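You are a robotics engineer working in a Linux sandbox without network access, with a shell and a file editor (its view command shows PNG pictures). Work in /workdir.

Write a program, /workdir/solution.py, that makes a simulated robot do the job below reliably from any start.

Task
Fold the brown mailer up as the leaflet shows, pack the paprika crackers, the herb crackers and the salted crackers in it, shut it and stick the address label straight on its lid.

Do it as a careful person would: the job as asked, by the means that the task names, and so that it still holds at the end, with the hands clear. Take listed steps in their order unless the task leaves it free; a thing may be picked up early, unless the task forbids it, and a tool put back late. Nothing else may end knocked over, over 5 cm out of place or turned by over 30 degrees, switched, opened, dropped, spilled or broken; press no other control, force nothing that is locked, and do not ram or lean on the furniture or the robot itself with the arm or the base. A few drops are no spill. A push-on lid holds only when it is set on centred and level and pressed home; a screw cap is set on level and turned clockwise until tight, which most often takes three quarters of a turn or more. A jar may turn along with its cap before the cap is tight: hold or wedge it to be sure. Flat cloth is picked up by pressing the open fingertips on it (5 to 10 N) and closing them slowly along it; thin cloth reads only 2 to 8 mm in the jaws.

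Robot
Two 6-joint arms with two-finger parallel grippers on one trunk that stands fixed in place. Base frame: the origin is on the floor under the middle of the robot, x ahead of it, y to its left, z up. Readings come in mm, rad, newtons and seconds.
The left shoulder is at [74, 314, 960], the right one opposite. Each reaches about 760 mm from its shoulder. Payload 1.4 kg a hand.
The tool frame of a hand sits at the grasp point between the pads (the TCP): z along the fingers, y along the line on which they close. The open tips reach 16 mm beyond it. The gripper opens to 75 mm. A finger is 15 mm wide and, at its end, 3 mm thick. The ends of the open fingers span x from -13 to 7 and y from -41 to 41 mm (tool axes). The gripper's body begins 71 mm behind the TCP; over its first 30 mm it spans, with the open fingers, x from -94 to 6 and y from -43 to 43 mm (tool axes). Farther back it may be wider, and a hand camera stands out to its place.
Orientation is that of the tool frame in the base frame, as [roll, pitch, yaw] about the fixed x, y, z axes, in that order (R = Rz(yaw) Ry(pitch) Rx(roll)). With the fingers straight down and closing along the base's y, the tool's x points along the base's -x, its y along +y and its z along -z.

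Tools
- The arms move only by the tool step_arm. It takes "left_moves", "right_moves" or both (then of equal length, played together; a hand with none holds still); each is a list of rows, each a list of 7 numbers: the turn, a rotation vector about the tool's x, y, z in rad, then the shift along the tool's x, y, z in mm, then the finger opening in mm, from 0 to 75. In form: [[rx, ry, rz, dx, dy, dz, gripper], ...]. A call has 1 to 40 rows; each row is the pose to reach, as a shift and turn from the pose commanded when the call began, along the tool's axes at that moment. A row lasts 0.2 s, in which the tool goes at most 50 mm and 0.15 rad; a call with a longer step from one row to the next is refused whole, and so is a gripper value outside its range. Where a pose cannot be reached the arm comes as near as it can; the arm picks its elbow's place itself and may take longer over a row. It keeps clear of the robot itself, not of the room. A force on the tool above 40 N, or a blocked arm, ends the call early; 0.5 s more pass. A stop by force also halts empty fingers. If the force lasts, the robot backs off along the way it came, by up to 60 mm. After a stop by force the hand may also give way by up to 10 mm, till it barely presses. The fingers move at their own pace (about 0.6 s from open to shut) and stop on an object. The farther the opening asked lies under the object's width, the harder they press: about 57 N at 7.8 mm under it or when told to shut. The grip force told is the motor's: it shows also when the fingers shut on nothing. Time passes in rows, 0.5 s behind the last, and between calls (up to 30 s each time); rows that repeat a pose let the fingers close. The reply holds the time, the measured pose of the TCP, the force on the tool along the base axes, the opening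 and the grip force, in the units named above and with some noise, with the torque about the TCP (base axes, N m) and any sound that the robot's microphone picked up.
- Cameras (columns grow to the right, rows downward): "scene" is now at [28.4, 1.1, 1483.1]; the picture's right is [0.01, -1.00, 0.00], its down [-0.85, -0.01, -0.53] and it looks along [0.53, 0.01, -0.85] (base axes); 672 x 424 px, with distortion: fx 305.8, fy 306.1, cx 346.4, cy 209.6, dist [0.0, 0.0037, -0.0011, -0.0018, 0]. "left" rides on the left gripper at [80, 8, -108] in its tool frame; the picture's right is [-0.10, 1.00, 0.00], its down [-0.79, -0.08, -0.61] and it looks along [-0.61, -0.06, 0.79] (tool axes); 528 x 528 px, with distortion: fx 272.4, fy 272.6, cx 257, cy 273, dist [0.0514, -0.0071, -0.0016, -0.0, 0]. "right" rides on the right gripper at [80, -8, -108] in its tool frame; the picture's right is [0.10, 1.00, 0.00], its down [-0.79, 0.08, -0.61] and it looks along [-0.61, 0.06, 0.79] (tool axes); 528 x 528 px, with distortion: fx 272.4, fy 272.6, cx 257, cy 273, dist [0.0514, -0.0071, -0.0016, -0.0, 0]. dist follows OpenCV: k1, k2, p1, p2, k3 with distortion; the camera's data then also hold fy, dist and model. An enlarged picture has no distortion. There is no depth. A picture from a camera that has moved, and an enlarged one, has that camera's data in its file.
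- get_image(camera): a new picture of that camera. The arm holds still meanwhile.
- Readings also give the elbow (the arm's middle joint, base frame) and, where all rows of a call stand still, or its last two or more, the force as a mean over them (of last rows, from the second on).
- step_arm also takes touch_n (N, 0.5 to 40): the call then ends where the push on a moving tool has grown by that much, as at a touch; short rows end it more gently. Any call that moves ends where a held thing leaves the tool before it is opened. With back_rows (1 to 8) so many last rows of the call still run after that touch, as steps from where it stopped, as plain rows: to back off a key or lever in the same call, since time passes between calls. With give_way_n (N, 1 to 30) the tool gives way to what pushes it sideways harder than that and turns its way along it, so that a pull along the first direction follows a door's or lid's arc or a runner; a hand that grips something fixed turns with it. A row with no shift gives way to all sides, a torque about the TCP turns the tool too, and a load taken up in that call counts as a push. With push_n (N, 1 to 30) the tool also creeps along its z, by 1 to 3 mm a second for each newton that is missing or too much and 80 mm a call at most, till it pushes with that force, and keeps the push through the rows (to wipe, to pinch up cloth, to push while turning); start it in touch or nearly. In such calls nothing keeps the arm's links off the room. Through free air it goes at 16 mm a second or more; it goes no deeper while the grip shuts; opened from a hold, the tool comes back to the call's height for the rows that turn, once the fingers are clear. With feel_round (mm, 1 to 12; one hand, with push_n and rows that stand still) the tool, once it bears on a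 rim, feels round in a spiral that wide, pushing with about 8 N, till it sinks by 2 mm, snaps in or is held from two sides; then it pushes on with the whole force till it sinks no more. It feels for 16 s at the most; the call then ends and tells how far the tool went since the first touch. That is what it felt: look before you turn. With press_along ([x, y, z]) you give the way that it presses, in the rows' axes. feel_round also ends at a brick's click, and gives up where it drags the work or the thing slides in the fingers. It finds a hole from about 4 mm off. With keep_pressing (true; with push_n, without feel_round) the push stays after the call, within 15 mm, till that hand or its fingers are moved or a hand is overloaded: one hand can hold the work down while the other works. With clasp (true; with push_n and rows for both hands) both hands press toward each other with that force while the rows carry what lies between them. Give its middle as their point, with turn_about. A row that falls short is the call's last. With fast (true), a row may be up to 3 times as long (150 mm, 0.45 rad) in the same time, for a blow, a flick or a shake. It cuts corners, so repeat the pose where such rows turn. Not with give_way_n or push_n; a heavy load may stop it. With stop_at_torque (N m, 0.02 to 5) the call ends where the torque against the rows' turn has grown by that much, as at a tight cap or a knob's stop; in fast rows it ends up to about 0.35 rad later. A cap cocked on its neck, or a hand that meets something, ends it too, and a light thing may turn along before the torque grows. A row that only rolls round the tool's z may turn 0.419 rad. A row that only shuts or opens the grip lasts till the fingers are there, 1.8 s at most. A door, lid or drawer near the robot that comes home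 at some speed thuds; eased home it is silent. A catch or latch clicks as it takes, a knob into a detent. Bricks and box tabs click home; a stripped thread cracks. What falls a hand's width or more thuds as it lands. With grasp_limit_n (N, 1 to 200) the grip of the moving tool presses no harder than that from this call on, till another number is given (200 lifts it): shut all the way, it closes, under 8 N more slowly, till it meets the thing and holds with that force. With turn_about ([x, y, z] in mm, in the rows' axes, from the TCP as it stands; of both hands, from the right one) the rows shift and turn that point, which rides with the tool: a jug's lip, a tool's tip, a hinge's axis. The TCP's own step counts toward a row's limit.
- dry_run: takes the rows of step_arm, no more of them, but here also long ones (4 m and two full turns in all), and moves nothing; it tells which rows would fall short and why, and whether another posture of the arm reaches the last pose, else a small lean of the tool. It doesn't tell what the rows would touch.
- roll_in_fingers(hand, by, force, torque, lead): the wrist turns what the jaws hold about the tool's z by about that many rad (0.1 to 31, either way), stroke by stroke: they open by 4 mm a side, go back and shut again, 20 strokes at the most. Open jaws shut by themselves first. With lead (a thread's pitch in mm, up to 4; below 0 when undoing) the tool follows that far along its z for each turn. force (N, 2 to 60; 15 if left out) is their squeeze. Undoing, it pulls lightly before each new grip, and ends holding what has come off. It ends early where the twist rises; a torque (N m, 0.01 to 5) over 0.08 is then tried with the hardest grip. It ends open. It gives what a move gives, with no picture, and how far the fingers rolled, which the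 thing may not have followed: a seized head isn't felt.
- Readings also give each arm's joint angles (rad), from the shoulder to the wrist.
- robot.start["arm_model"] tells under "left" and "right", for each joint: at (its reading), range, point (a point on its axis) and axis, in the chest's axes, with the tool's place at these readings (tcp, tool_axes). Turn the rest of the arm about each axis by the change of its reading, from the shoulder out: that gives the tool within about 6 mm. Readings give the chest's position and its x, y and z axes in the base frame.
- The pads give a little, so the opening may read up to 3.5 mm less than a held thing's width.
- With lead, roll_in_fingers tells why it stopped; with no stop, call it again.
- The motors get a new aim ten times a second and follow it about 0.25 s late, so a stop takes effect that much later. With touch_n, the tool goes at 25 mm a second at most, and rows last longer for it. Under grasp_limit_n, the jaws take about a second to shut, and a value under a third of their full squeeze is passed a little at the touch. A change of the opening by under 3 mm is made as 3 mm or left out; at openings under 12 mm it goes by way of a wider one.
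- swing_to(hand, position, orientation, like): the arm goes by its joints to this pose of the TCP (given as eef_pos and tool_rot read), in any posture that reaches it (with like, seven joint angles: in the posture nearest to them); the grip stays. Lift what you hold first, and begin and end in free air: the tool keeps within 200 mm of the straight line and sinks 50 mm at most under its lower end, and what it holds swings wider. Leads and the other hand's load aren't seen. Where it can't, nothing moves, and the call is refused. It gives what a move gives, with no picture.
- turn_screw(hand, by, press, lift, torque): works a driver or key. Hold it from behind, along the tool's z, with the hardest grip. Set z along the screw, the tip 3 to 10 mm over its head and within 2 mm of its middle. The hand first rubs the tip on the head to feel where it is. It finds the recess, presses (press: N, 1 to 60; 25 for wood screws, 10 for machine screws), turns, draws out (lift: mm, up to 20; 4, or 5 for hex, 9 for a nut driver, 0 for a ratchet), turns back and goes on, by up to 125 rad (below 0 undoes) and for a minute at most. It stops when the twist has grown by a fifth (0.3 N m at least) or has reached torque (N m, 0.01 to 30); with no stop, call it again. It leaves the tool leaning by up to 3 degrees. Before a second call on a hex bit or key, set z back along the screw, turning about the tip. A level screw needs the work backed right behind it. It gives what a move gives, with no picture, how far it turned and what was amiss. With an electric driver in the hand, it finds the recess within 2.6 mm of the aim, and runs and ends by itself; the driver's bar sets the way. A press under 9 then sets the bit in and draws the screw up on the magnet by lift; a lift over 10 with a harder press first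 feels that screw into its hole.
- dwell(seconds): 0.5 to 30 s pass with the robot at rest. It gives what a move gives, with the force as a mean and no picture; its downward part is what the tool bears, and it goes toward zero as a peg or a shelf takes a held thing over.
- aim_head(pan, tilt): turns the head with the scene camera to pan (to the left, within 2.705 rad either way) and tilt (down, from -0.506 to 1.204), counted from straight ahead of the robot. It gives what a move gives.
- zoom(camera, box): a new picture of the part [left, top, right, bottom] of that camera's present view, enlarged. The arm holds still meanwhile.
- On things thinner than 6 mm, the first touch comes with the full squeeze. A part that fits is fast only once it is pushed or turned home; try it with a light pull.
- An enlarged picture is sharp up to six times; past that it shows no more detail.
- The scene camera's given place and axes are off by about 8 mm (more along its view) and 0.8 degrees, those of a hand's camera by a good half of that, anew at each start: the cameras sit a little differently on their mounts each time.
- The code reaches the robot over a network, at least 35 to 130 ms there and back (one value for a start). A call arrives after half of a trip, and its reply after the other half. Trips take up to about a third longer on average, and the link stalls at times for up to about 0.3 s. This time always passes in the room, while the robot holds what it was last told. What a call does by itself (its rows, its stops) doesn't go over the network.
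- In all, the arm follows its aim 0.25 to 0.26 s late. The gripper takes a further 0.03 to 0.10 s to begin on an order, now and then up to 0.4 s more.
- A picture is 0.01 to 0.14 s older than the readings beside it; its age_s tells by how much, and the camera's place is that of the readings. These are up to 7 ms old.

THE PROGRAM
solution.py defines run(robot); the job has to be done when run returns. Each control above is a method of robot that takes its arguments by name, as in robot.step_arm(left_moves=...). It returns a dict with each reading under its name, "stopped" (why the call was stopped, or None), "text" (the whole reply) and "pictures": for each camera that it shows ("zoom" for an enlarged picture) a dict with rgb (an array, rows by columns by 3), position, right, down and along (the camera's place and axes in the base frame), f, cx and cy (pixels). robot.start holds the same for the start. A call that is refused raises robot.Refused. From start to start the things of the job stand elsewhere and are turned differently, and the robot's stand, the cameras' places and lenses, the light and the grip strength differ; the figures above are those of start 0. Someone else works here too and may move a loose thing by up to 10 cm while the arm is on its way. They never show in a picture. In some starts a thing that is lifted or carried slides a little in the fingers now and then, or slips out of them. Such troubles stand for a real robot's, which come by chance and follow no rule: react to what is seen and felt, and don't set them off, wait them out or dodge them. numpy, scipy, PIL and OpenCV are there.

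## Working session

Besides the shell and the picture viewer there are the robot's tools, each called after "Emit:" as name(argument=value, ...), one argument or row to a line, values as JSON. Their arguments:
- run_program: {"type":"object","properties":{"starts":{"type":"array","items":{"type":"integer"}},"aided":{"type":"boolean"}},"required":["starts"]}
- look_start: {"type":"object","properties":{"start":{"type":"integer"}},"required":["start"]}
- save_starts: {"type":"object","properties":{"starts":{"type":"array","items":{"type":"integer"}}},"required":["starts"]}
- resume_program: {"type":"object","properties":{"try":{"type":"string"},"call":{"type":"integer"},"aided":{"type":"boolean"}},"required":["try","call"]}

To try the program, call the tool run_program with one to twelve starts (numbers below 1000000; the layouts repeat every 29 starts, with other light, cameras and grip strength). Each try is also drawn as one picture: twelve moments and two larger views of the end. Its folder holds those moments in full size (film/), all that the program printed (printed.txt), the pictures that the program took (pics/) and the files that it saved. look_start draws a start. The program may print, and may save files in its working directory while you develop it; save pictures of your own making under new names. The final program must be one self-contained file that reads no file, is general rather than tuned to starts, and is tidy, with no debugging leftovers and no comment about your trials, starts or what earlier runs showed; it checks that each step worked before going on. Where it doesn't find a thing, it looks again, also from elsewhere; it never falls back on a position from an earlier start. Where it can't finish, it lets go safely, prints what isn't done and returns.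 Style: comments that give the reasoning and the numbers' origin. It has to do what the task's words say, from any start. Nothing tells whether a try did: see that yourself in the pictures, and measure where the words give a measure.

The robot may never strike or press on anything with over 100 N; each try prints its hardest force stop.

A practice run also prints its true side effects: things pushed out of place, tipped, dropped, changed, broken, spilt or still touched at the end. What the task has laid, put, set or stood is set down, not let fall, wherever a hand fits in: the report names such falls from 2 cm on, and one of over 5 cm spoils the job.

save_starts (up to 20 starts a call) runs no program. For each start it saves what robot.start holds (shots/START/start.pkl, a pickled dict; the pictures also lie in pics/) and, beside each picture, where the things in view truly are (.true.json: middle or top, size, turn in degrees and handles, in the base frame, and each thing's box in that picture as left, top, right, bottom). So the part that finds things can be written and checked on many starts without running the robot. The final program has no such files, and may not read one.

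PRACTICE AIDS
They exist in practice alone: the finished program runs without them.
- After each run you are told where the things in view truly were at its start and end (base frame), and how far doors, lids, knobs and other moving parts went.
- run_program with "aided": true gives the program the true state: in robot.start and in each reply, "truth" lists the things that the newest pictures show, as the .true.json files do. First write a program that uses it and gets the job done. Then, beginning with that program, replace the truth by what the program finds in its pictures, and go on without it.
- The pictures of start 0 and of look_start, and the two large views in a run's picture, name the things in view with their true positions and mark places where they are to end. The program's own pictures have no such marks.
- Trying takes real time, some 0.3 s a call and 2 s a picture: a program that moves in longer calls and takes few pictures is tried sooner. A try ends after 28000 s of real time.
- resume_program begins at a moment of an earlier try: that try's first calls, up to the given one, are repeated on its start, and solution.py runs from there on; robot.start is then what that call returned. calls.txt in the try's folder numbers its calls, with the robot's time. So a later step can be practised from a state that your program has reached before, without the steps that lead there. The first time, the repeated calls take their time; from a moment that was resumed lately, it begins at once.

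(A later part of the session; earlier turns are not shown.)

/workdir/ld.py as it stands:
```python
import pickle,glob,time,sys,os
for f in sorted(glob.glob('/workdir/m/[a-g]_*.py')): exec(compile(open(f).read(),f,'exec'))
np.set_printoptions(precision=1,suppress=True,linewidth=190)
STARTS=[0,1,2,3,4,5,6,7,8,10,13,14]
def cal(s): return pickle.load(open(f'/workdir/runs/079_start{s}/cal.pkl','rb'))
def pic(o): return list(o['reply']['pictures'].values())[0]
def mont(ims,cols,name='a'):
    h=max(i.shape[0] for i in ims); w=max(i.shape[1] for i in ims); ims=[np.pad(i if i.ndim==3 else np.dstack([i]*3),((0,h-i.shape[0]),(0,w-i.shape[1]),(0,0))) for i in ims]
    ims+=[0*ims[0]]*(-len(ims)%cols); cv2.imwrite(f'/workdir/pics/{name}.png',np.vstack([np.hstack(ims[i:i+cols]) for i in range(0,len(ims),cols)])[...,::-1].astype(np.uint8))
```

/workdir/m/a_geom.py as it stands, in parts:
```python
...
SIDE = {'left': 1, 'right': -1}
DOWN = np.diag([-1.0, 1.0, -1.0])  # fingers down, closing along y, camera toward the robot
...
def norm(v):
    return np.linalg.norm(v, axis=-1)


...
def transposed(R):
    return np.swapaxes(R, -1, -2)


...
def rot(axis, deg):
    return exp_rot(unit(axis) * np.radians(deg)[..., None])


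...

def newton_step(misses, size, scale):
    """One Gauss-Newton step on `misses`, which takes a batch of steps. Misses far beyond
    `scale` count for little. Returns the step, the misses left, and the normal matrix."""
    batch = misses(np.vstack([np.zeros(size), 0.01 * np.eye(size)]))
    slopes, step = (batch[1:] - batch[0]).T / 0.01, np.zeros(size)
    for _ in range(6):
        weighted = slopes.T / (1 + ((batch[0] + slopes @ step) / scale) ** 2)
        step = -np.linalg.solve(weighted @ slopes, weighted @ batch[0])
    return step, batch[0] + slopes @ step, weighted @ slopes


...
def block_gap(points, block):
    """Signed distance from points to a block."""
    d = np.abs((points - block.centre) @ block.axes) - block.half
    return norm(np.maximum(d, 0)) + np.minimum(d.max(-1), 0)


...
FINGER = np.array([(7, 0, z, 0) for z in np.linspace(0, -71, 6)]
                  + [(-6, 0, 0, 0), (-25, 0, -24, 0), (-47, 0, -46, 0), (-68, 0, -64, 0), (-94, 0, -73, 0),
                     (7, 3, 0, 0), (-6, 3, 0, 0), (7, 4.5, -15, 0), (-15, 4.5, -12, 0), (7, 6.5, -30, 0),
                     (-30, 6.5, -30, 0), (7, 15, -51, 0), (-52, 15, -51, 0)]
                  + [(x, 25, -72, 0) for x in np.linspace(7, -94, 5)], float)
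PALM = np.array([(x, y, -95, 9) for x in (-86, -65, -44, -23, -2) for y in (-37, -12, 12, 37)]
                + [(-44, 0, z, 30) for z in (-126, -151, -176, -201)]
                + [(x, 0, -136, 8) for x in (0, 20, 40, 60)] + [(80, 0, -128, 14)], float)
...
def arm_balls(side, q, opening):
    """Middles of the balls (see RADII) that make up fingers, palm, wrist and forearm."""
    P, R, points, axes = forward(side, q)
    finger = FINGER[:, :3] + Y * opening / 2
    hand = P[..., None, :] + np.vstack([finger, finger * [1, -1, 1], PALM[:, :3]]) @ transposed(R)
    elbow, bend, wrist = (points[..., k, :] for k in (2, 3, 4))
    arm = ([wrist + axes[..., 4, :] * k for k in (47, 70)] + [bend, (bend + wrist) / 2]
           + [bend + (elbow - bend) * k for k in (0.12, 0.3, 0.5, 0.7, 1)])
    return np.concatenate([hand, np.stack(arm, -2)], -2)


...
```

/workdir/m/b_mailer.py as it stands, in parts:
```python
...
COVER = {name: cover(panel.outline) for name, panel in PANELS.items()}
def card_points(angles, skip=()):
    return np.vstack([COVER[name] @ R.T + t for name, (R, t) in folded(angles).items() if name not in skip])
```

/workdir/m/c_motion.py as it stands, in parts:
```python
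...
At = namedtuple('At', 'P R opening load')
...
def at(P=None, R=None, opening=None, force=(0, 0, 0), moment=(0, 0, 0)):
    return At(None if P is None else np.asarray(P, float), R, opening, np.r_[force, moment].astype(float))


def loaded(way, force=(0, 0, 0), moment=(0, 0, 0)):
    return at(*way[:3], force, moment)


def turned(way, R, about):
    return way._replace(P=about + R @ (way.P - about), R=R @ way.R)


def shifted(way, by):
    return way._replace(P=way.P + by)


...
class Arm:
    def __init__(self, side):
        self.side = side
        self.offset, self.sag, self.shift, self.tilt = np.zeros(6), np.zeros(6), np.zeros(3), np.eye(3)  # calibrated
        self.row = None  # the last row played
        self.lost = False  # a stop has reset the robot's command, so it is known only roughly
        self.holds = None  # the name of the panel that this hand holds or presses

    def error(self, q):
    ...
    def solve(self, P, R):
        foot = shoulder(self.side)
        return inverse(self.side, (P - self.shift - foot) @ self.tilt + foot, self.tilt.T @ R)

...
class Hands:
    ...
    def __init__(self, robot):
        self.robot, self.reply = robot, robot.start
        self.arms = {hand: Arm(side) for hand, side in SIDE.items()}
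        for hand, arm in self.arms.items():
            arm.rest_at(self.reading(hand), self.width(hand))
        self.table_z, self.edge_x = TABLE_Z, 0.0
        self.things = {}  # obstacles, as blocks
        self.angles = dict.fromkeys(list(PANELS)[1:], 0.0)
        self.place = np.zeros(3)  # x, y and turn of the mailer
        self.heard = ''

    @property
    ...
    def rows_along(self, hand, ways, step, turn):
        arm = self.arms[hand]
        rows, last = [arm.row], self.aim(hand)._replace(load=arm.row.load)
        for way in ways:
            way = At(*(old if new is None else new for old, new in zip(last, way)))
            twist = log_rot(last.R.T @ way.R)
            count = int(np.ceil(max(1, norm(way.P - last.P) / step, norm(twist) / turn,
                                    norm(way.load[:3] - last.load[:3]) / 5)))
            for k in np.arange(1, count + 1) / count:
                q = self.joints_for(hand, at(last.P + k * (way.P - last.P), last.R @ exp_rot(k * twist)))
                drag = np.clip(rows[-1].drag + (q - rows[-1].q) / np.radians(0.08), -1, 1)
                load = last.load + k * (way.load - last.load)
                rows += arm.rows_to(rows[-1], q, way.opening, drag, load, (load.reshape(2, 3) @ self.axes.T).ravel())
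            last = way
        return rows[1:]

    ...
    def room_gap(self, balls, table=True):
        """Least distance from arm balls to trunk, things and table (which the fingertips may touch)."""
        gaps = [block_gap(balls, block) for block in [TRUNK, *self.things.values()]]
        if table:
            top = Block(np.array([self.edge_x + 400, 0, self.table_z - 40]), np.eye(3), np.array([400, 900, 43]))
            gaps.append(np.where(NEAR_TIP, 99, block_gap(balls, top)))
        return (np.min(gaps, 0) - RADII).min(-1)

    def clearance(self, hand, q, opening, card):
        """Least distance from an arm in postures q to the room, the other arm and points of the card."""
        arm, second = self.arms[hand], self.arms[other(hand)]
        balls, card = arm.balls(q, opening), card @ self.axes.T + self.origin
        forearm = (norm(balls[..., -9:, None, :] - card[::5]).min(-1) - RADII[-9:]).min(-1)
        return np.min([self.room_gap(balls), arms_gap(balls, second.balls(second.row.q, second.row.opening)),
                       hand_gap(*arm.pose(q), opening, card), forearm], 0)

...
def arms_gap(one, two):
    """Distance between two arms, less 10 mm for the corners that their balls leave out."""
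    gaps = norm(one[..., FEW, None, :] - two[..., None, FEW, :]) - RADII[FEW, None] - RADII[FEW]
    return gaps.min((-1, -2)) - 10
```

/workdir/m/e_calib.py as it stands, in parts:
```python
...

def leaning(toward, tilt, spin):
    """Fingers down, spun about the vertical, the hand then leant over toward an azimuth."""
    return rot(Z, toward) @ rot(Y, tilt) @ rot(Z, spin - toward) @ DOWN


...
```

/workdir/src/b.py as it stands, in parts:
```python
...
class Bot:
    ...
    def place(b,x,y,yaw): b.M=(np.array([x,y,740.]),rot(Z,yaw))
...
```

```bash
cd /workdir && for f in e23 e25 e26 e27; do echo "#### $f"; cat src/$f.py; done; for r in 067 068 069 070 071 072 073; do echo "== $r"; cut -c1-200 runs/${r}_start5/log.txt | grep -v "^{" | head -24; done
```

```text
#### e23
def run(robot):
    b=bot5(robot); b.resume('067_start5',243); b.ang.update(tf=37,l=0,llw=0,rlw=0)
    move(b,'left',on('left','llw',{},52,110,72,g=30,back=55)); D=wings(b); tuck(b,'right',D,var=1,lean=15); move(b,'left'); move(b,'right'); observe(b); log(b.ang)
#### e25
def run(robot):
    b=bot5(robot); b.resume('067_start5',243); b.ang.update(tf=37,l=0,llw=0,rlw=0)
    move(b,'left',on('left','llw',{},52,110,72,g=30,back=55))
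    W=lambda h,t,**k: on(h,h[0]+'lw',{h[0]+'lw':t},52,110,72,**k); B=lambda f: {h:f(h) for h in SIDE}
    b.go(**B(lambda h:[W(h,0,g=30)]+[W(h,0)]*3),v=15,tag='grip')
    b.go(**B(lambda h:[W(h,t,F=[0,0,-1.5]) for t in np.linspace(0,93,8)[1:]]),w=.13,tag='twist')
    b.go(right=[W('right',t,F=[0,0,-1.5]) for t in (78,63,48,63,78,93)*2],w=.13,tag='cycle')
    b.go(**B(lambda h:[W(h,t) for t in (80,65)]+[W(h,65,g=36)]*4),w=.13,tag='back'); b.look('a'); log(b.ang['llw'],b.ang['rlw'])
    b.go(**B(lambda h:[W(h,65)]*3+[W(h,t,F=[0,0,-1.5]) for t in (80,93)]),w=.13,tag='twist')
    b.r.dwell(seconds=8); b.n+=1
    b.go(**B(lambda h:[W(h,t) for t in (80,72)]+[W(h,72,g=36)]*4),w=.13,tag='back'); b.look('b'); log(b.ang['llw'],b.ang['rlw'])
#### e26
def run(robot):
    b=bot5(robot); b.resume('069_start5',264); h='right'; o='left'; s=-1; phi=35
    V=lambda *a,**j: corner(s,*a,y=15,lean=15,**j)
    P,R=b.aim(h); b.go(right=[at(P-35*R[:,2],R,70)],left=[at(F=[0,0,-8],M=[0,-.3,0])],v=15,tag='back'); b.look('a',cam=h); observe(b); t0=b.ang['tf']; phi=90-b.ang['l']; log(t0,phi)
    PL,RL=b.aim(o); hinge=np.array([56.5,0,59.4])
    def low(w):
        F=np.array([0,0,-8])-w[3][:3]*[.5,0,.5]; return at(PL,RL,0,F,-.1*Y-(np.cross(PL-hinge,F)+np.cross(w[0]-hinge,w[3][:3]))*Y/1000)
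    b.go(**{h:[V(phi,t0,24,38,0,gap=15),V(phi,t0,24,38,0,gap=4)]},v=15)
    W=[V(phi,*x) for x in ((t0,24,38,1,0),(t0+8,24,38,1.5,2),(55,24,38,1.5,3),(65,24,38,1.5,3.5),(75,24,38,1.5,3.5))]
    b.go(**{h:W,o:[low(w) for w in W]},v=6,tag='V1'); b.look('V',cam=h)
    W=[V(phi,*x) for x in ((85,26,38,1.5,3),(95,28,37,2,2),(105,30,35,2,1))]
    b.go(**{h:W,o:[low(w) for w in W]},v=6,tag='V2'); b.look('V',cam=h)
    if b.ang['tf']<85 and not getattr(b,'fake',0): raise RuntimeError('V')
    b.go(**{h:[V(phi,105,30,35,1.8)],o:[at(PL,RL)]}); b.go(**{o:[at(g=16)]*2+[at(PL-25*RL[:,2]),at(PL-80*RL[:,2])]},v=15,tag='out')
    b.go(**{h:[V(32,112,30,33,1.8),V(27,112,30,30,2),V(19,110,30,28,2)]},v=5,tag='in'); b.look('in',cam=h)
    def one(phi,t,a,g=75,gap=0,f=0):
        K,u,n,_,_=lidframe(phi,80); R=rot(Y,-t)@rot(X,-s*15)@rot(Z,90)@DOWN
        return at(K-a*u+(1.4+gap)*n-g/2*(rot(Y,-t)@X)+s*15*Y,R,g,-f*n)
    b.go(**{h:[one(19,25,28,55,f=3),one(10,22,25,f=4),one(0,22,22,f=6),one(0,22,22,f=9)]},v=6,tag='shut'); b.look('shut',cam=h)
    b.go(**{h:[one(0,22,22),one(0,22,22,gap=70)]},v=12,tag='off'); b.look('off',cam=h)
#### e27
def run(robot):
    b=bot5(robot); b.resume('072_start5',274); h='right'; o='left'; s=-1
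    V=lambda *a,**j: corner(s,*a,y=15,lean=15,**j)
    PL,RL=b.aim(o); hinge=np.array([56.5,0,59.4])
    def low(w,phi):
        P,R=moved((PL,RL),rot(Y,phi-35.5),hinge); F=np.array([0,0,-7])-w[3][:3]*[.5,0,.5]; R=rot(X,.25*(35.5-phi))@rot(Y,.4*(phi-35.5))@RL; return at(P,R,12,F,-.1*Y-(np.cross(P-hinge,F)+np.cross(w[0]-hinge,w[3][:3]))*Y/1000)
    for XX in (((30,120,34,34,3,2),(25,118,34,30,3,2),(21,114,32,26,3,1.5)),):
        b.go(**{h:[V(*x) for x in XX],o:[low(V(*x),x[0]) for x in XX]},v=5,tag='V3'); b.look('V',cam=h)
    P,R=b.aim(o); b.go(**{h:[V(21,114,32,26,1.5)],o:[at(P,R)]}); b.go(**{o:[at(g=12)]*2+[at(P-25*R[:,2]),at(P-80*R[:,2])]},v=15,tag='out'); b.look('out',cam=h)
    def one(phi,t,a,g=75,gap=0,f=0):
        K,u,n,_,_=lidframe(phi,80); R=rot(Y,-t)@rot(X,-s*15)@rot(Z,90)@DOWN
        return at(K-a*u+(1.4+gap)*n-g/2*(rot(Y,-t)@X)+s*15*Y,R,g,-f*n)
    b.go(**{h:[one(19,25,28,55,f=3),one(10,22,25,f=4),one(0,22,22,f=6),one(0,22,22,f=9)]},v=6,tag='shut'); b.look('shut',cam=h)
    b.go(**{h:[one(0,22,22),one(0,22,22,gap=70)]},v=12,tag='off'); b.look('off',cam=h)
== 067
lfe=90 low=90 lwt=93 rfe=90 row=90 rwt=93
236 hold L e-4,1,3 F-1,0,0 g2.1 R e-4,-1,-5 F1,-1,6 g2.1 | box=-3,0,2,-1,0
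237 twist L e-2,-1,2 F-3,2,2 g2.1 | box=-1,-1,4,-1,3 l=3 tf=73
239 over L e24,6,28 F-1,-1,2 g56.6 | rbe=90 tf=51
241 off L e0,0,7 F1,1,-2 g29.9 | box=-5,0,1,1,0 l=1 tf=37
== 068
box=-5,0,1,0,0 bw=90 liw=86 lwt=93 riw=87 row=90 rwt=93 tf=37
245 grip L e0,-1,5 F0,0,0 g2.1 R e-2,1,-3 F-1,1,0 g2.1 | box=0,1,2,-2,0
246 twist L e2,1,5 F-1,0,1 g2.1 R e0,-4,-3 F1,-2,3 g2.1 | llw=94 rlw=92
247 back L e3,0,5 F1,-1,-1 g24.1 R e-1,1,2 F1,0,-1 g24.1 | llw=47 rlw=45
248 die L e2,-1,6 F0,3,1 g36.1 R e-4,2,0 F0,-2,0 g36.3 | box=4,-19,1,-1,0 llw=110 rlw=137
249 squeeze L e3,1,5 F-1,0,0 g0.0 R e1,-1,0 F-2,1,2 g8.7 | box=5,-30,2,-2,0 llw=61 rlw=172 tf=14
== 069
box=5,-30,2,-2,0 bw=90 liw=86 llw=61 low=90 lwt=93 rbe=90 rlw=172 rwt=92 tf=14
251 back L e4,-1,2 F1,1,0 g36.0 R e0,5,-2 F0,2,6 g8.6 | box=2,-32,2,0,0 riw=87 row=90
252 rebase [402. -42.] 0.0
253 die L e-3,-5,7 F0,2,0 g36.0 | box=1,-3,2,0,0 llw=141
254 squeeze L e-3,-4,6 F-2,0,-1 g6.5 | llw=172
257 rebase [399. -25.] 0.0
258 leave R e-1,0,-1 F-1,2,0 g29.6 | box=6,10,2,1,0 rlw=103 tf=25
260 lower L e-5,-1,-1 F0,2,6 g6.4 | box=8,5,2,2,0 l=50
263 V L e6,4,-4 F2,-1,2 g6.5 R e-8,-3,11 F-5,-2,10 g43.0 | box=25,12,2,6,0 l=55 tf=48
== 070
box=-5,0,1,0,0 bw=90 rbe=90 rfe=90 riw=87 row=90 rwt=93 tf=37
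245 grip L e1,-1,4 F1,0,0 g2.1 R e-2,1,-3 F-1,1,0 g2.1 | box=1,1,2,-3,0 liw=86 low=90 lwt=93 rlw=-3
246 twist L e2,1,4 F-1,1,1 g2.1 R e0,-4,-3 F1,-2,3 g2.1 | llw=94 rlw=92
247 cycle R e-1,-3,-3 F-1,-2,2 g2.1 |
248 back L e2,0,6 F0,-2,-1 g36.1 R e-1,0,-1 F0,0,-1 g36.1 | llw=54 rlw=48
54.4 48.1
250 twist L e2,4,3 F-1,2,2 g2.1 R e0,-1,-2 F-1,-1,2 g2.1 | llw=94 rlw=92
252 back L e1,1,4 F0,0,0 g36.1 R e-3,0,-3 F1,2,-1 g36.1 | llw=57 rlw=53
57.4 53.1
== 071
box=25,12,2,6,0 bw=91 fw=89 l=55 liw=86 llw=172 low=90 lwt=93 rlw=102 rwt=92 tf=48
265 back L e8,6,-4 F0,1,5 g6.4 R e-2,1,-1 F0,0,0 g69.9 | box=29,13,1,7,0 tf=34
267 rebase [428. -12.] 7.0
34.2 35.5
269 V1 L e7,4,-4 F2,0,4 g6.5 R e1,-2,3 F1,1,5 g51.0 | tf=74
271 V2 L e7,5,-5 F1,0,6 g6.5 R e-6,-2,4 F0,0,4 g42.0 | tf=95
274 out L e1,-1,5 F1,-1,-2 g16.5 | box=4,2,1,7,0 llw=103 tf=83
275 in R e-11,-2,-8 F-1,0,1 g34.8 | box=8,2,1,8,0 l=80 rfe=90 tf=62
277 shut R e1,-2,3 F-2,-1,12 g75.0 | box=3,1,1,8,0 l=87 tf=39
279 off R e1,-2,0 F1,-1,-1 g74.9 | l=50
== 072
box=0,-1,1,7,0 bw=91 fw=90 l=54 liw=86 llw=172 low=90 lwt=93 rfe=90 riw=87 rlw=102 row=90 rwt=92 tf=95
273 V3 L e8,4,-4 F2,1,4 g6.5 R e-7,-3,5 F-3,-1,8 g37.1 | tf=106
== 073
box=0,-1,1,7,0 bw=91 fw=90 l=55 liw=86 llw=172 low=90 lwt=93 rfe=90 riw=87 rlw=102 row=90 rwt=92 tf=106
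275 V3 L e7,6,-2 F1,2,4 g13.9 R e-3,-4,4 F-4,-2,8 g34.5 | box=4,1,2,11,0 l=68 llw=165 tf=93
278 out L e13,-39,-12 F0,-1,-1 g12.0 | box=5,28,1,15,0 stopped in row 6 (right hand): the held thing left the tool; the commanded pose is now the measured one
280 shut R e22,11,22 F-4,-2,15 g75.0 | tf=55
282 off R e7,1,-30 F0,1,0 g75.0 | box=-3,23,1,11,0 l=62 llw=162 stopped in row 6 (left hand): the held thing left the tool; the commanded pose is now the measured one
```

```bash
cd /workdir && python3 - <<'E'
s=open('m/a_geom.py').read()
old=s[s.index("    finger = FINGER[:, :3] + Y * opening / 2"):s.index("    elbow, bend, wrist =")]
new='''    finger = FINGER[:, :3] + Y * np.asarray(opening)[..., None, None] / 2
    palm = np.broadcast_to(PALM[:, :3], finger.shape[:-2] + (len(PALM), 3))
    hand = P[..., None, :] + np.concatenate([finger, finger * [1, -1, 1], palm], -2) @ transposed(R)
'''
s=s.replace(old,new); open('m/a_geom.py','w').write(s)
s=open('m/c_motion.py').read()
s=s.replace("        self.holds = None  # the name of the panel that this hand holds or presses\n","")
s=s.replace("        self.heard = ''\n","        self.holds = dict.fromkeys(SIDE)  # the panel that each hand grips\n        self.heard = ''\n")
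s=s.replace('''def loaded(way, force=(0, 0, 0), moment=(0, 0, 0)):
    return at(*way[:3], force, moment)
''','''def loaded(way, force=(0, 0, 0), moment=(0, 0, 0)):
    return at(*way[:3], force, moment)


def opened(way, opening):
    return way._replace(opening=opening)


def filled(way, last):
    return At(*(old if new is None else new for old, new in zip(last, way)))
''')
s=s.replace("            way = At(*(old if new is None else new for old, new in zip(last, way)))\n","            way = filled(way, last)\n")
open('m/c_motion.py','w').write(s)
E
cat > m/f_plan.py <<'E'
# ------------------------------------------------------------------ planning

class Rehearsal:
    """Stands in for the job while some work is run through: it moves nothing and notes the poses."""

    def __init__(self, job):
        self.angles, self.holds = dict(job.angles), dict(job.holds)
        self.aims = {hand: job.aim(hand) for hand in SIDE if job.holds[hand]}
        self.moments = [dict(self.aims)]
        self.edge_line = -OVERHANG_AT * X, Y

    def aim(self, hand):
        return loaded(self.aims[hand])

    def move(self, hand, way=None):
        self.aims[hand] = at(opening=40)
        if way:
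            self.go({hand: [way]})
        else:
            del self.aims[hand]

    def go(self, ways, *pace, **options):
        for k in range(max(len(way) for way in ways.values())):
            for hand, way in ways.items():
                self.aims[hand] = filled(way[min(k, len(way) - 1)], self.aims[hand])
            noted = self.moments[-1]
            if any(hand not in noted or norm(way.P - noted[hand].P) + 60 * norm(way.R - noted[hand].R).max() > 12
                   for hand, way in self.aims.items()):
                self.moments.append(dict(self.aims))

    def look(self, *doubtful):
        """There is nothing to see in a rehearsal."""

    def expect_grip(self, hand, *limits):
        """Nor is there anything to feel."""


def shortfall(value, wanted):
    return np.maximum(0, wanted - value) ** 2


def best_place(job, work, places=None):
    """The place for the mailer at which work(job) has the most reach and room, and what is still lacking there."""
    rehearsal = Rehearsal(job)
    work(rehearsal)
    if places is None:
        places = grid(np.arange(300, 461, 20), job.place[1] + np.arange(-120, 121, 20), np.arange(-50, 51, 10))
        rough = cheapest(job, rehearsal, places)[0]
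        places = np.vstack([rough + grid((-10, 0, 10), (-10, 0, 10), (-5, 0, 5)), job.place])
    return cheapest(job, rehearsal, places)


def grid(*values):
    return np.stack(np.meshgrid(*values), -1).reshape(-1, len(values)).astype(float)


def cheapest(job, rehearsal, places):
    def in_room(points, where):
        return np.c_[where[:, :2], np.full(len(where), job.table_z)][:, None] + points @ transposed(rot(Z, where[:, 2]))

    # The card has to stay 15 mm from other things, also on its way, and the base on the table.
    cost = 0.05 * norm(places[:, :2] - job.place[:2]) + 0.2 * np.abs(places[:, 2] - job.place[2])
    cost += shortfall(in_room(COVER['base'][::4], places)[..., 0].min(1), job.edge_x + 5) * rehearsal.on_table
    for share, angles in ((0.35, job.angles), (0.7, job.angles), (1, job.angles), (1, rehearsal.angles)):
        card = in_room(card_points(angles, CORE)[::4], job.place + share * (places - job.place))
        gap = np.min([block_gap(card, block).min(1) for block in job.things.values()], 0)
        cost += 2 * shortfall(gap, 15 * share) + 1000 * (gap < 0)
    # Joints should stay 0.3 rad from their limits.
    moments, joints = rehearsal.moments, {}
    used = {hand: np.array([hand in moment for moment in moments]) for hand in SIDE}
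    ways = {hand: [moment[hand] for moment in moments if hand in moment] for hand in SIDE if used[hand].any()}
    kept = np.argsort(cost)[:600]
    places, cost = places[kept], cost[kept]
    for hand, way in ways.items():
        joints[hand], room = job.arms[hand].solve(in_room(np.array([w.P for w in way]), places),
                                                  rot(Z, places[:, 2])[:, None] @ np.array([w.R for w in way]))
        cost += 3000 * shortfall(room.min(1), 0.3) + 3000 * shortfall(room.min(1), 0.1)
    # The arms' clearance is dear to compute, so the places are taken in the order of their cost so far.
    best = None, np.inf
    for batch in np.array_split(np.argsort(cost), len(cost) // 25 + 1):
        if cost[batch[0]] >= best[1]:
            break
        balls = {hand: job.arms[hand].balls(joints[hand][batch], [w.opening for w in way]) for hand, way in ways.items()}
        total = cost[batch] + sum(0.5 * shortfall(job.room_gap(b, table=False).min(1), 22) for b in balls.values())
        both = used['left'] & used['right']
        if both.any():
            total += 0.3 * shortfall(arms_gap(*(balls[hand][:, both[used[hand]]] for hand in SIDE)).min(1), 15)
        best = min(best, (places[batch[total.argmin()]], total.min()), key=lambda pair: pair[1])
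    return best


def leaning(toward, tilt, spin):
    """Fingers down, spun about the vertical, the hand then leant over toward an azimuth."""
    return rot(Z, toward) @ rot(Y, tilt) @ rot(Z, spin - toward) @ DOWN


def route(job, hand, stations):
    """Waypoints through (fingertip point, card points) stations that keep the hand clear and turn it little."""
    leans = leaning(*(grid(range(40, 181, 20), (25, 40, 52), range(-180, 180, 20)) * [SIDE[hand], 1, 1]).T)
    turn = np.degrees(np.arccos(np.clip((leans.reshape(-1, 9) @ leans.reshape(-1, 9).T - 1) / 2, -1, 1)))
    total, came_from = np.zeros(len(leans)), []
    for P, card in stations:
        q, room = job.arms[hand].solve(job.origin + job.axes @ P, job.axes @ leans)
        gap = np.full(len(leans), -50.0)
        gap[room > 0.12] = job.clearance(hand, q[room > 0.12], 0, card[norm(card - P) < 150])
        onward = total[:, None] + turn ** 2 / 100 + turn / 10
        came_from.append(onward.argmin(0))
        total = onward.min(0) + shortfall(gap, 12)
    chosen = [total.argmin()]
    for before in came_from[:0:-1]:
        chosen.insert(0, before[chosen[0]])
    return [at(P, leans[k], 0) for (P, _), k in zip(stations, chosen)]


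E
python3 - <<'E'
s=open('/workdir/m/e_calib.py').read()
a=s.index("def leaning("); b=s.index("LEANS = ")
lean=s[a:b]; s=s[:a]+s[b:]; open('/workdir/m/e_calib.py','w').write(s)
f=open('/workdir/m/f_plan.py').read(); f=f.replace(lean,''); 
g=f[f.index("def grid("):f.index("def cheapest(")]; f=f.replace(g,''); open('/workdir/m/f_plan.py','w').write(f)
s=open('/workdir/m/a_geom.py').read(); s=s.replace("def newton_step(",lean+g.replace('def grid(*values):\n','def grid(*values):\n    """All combinations of the values, one a row."""\n')+"def newton_step("); open('/workdir/m/a_geom.py','w').write(s)
E
sed -i 's/\[a-g\]_/[a-w]_/' ld.py; grep -n "def leaning" -r m
```

```text
m/a_geom.py:82:def leaning(toward, tilt, spin):
```

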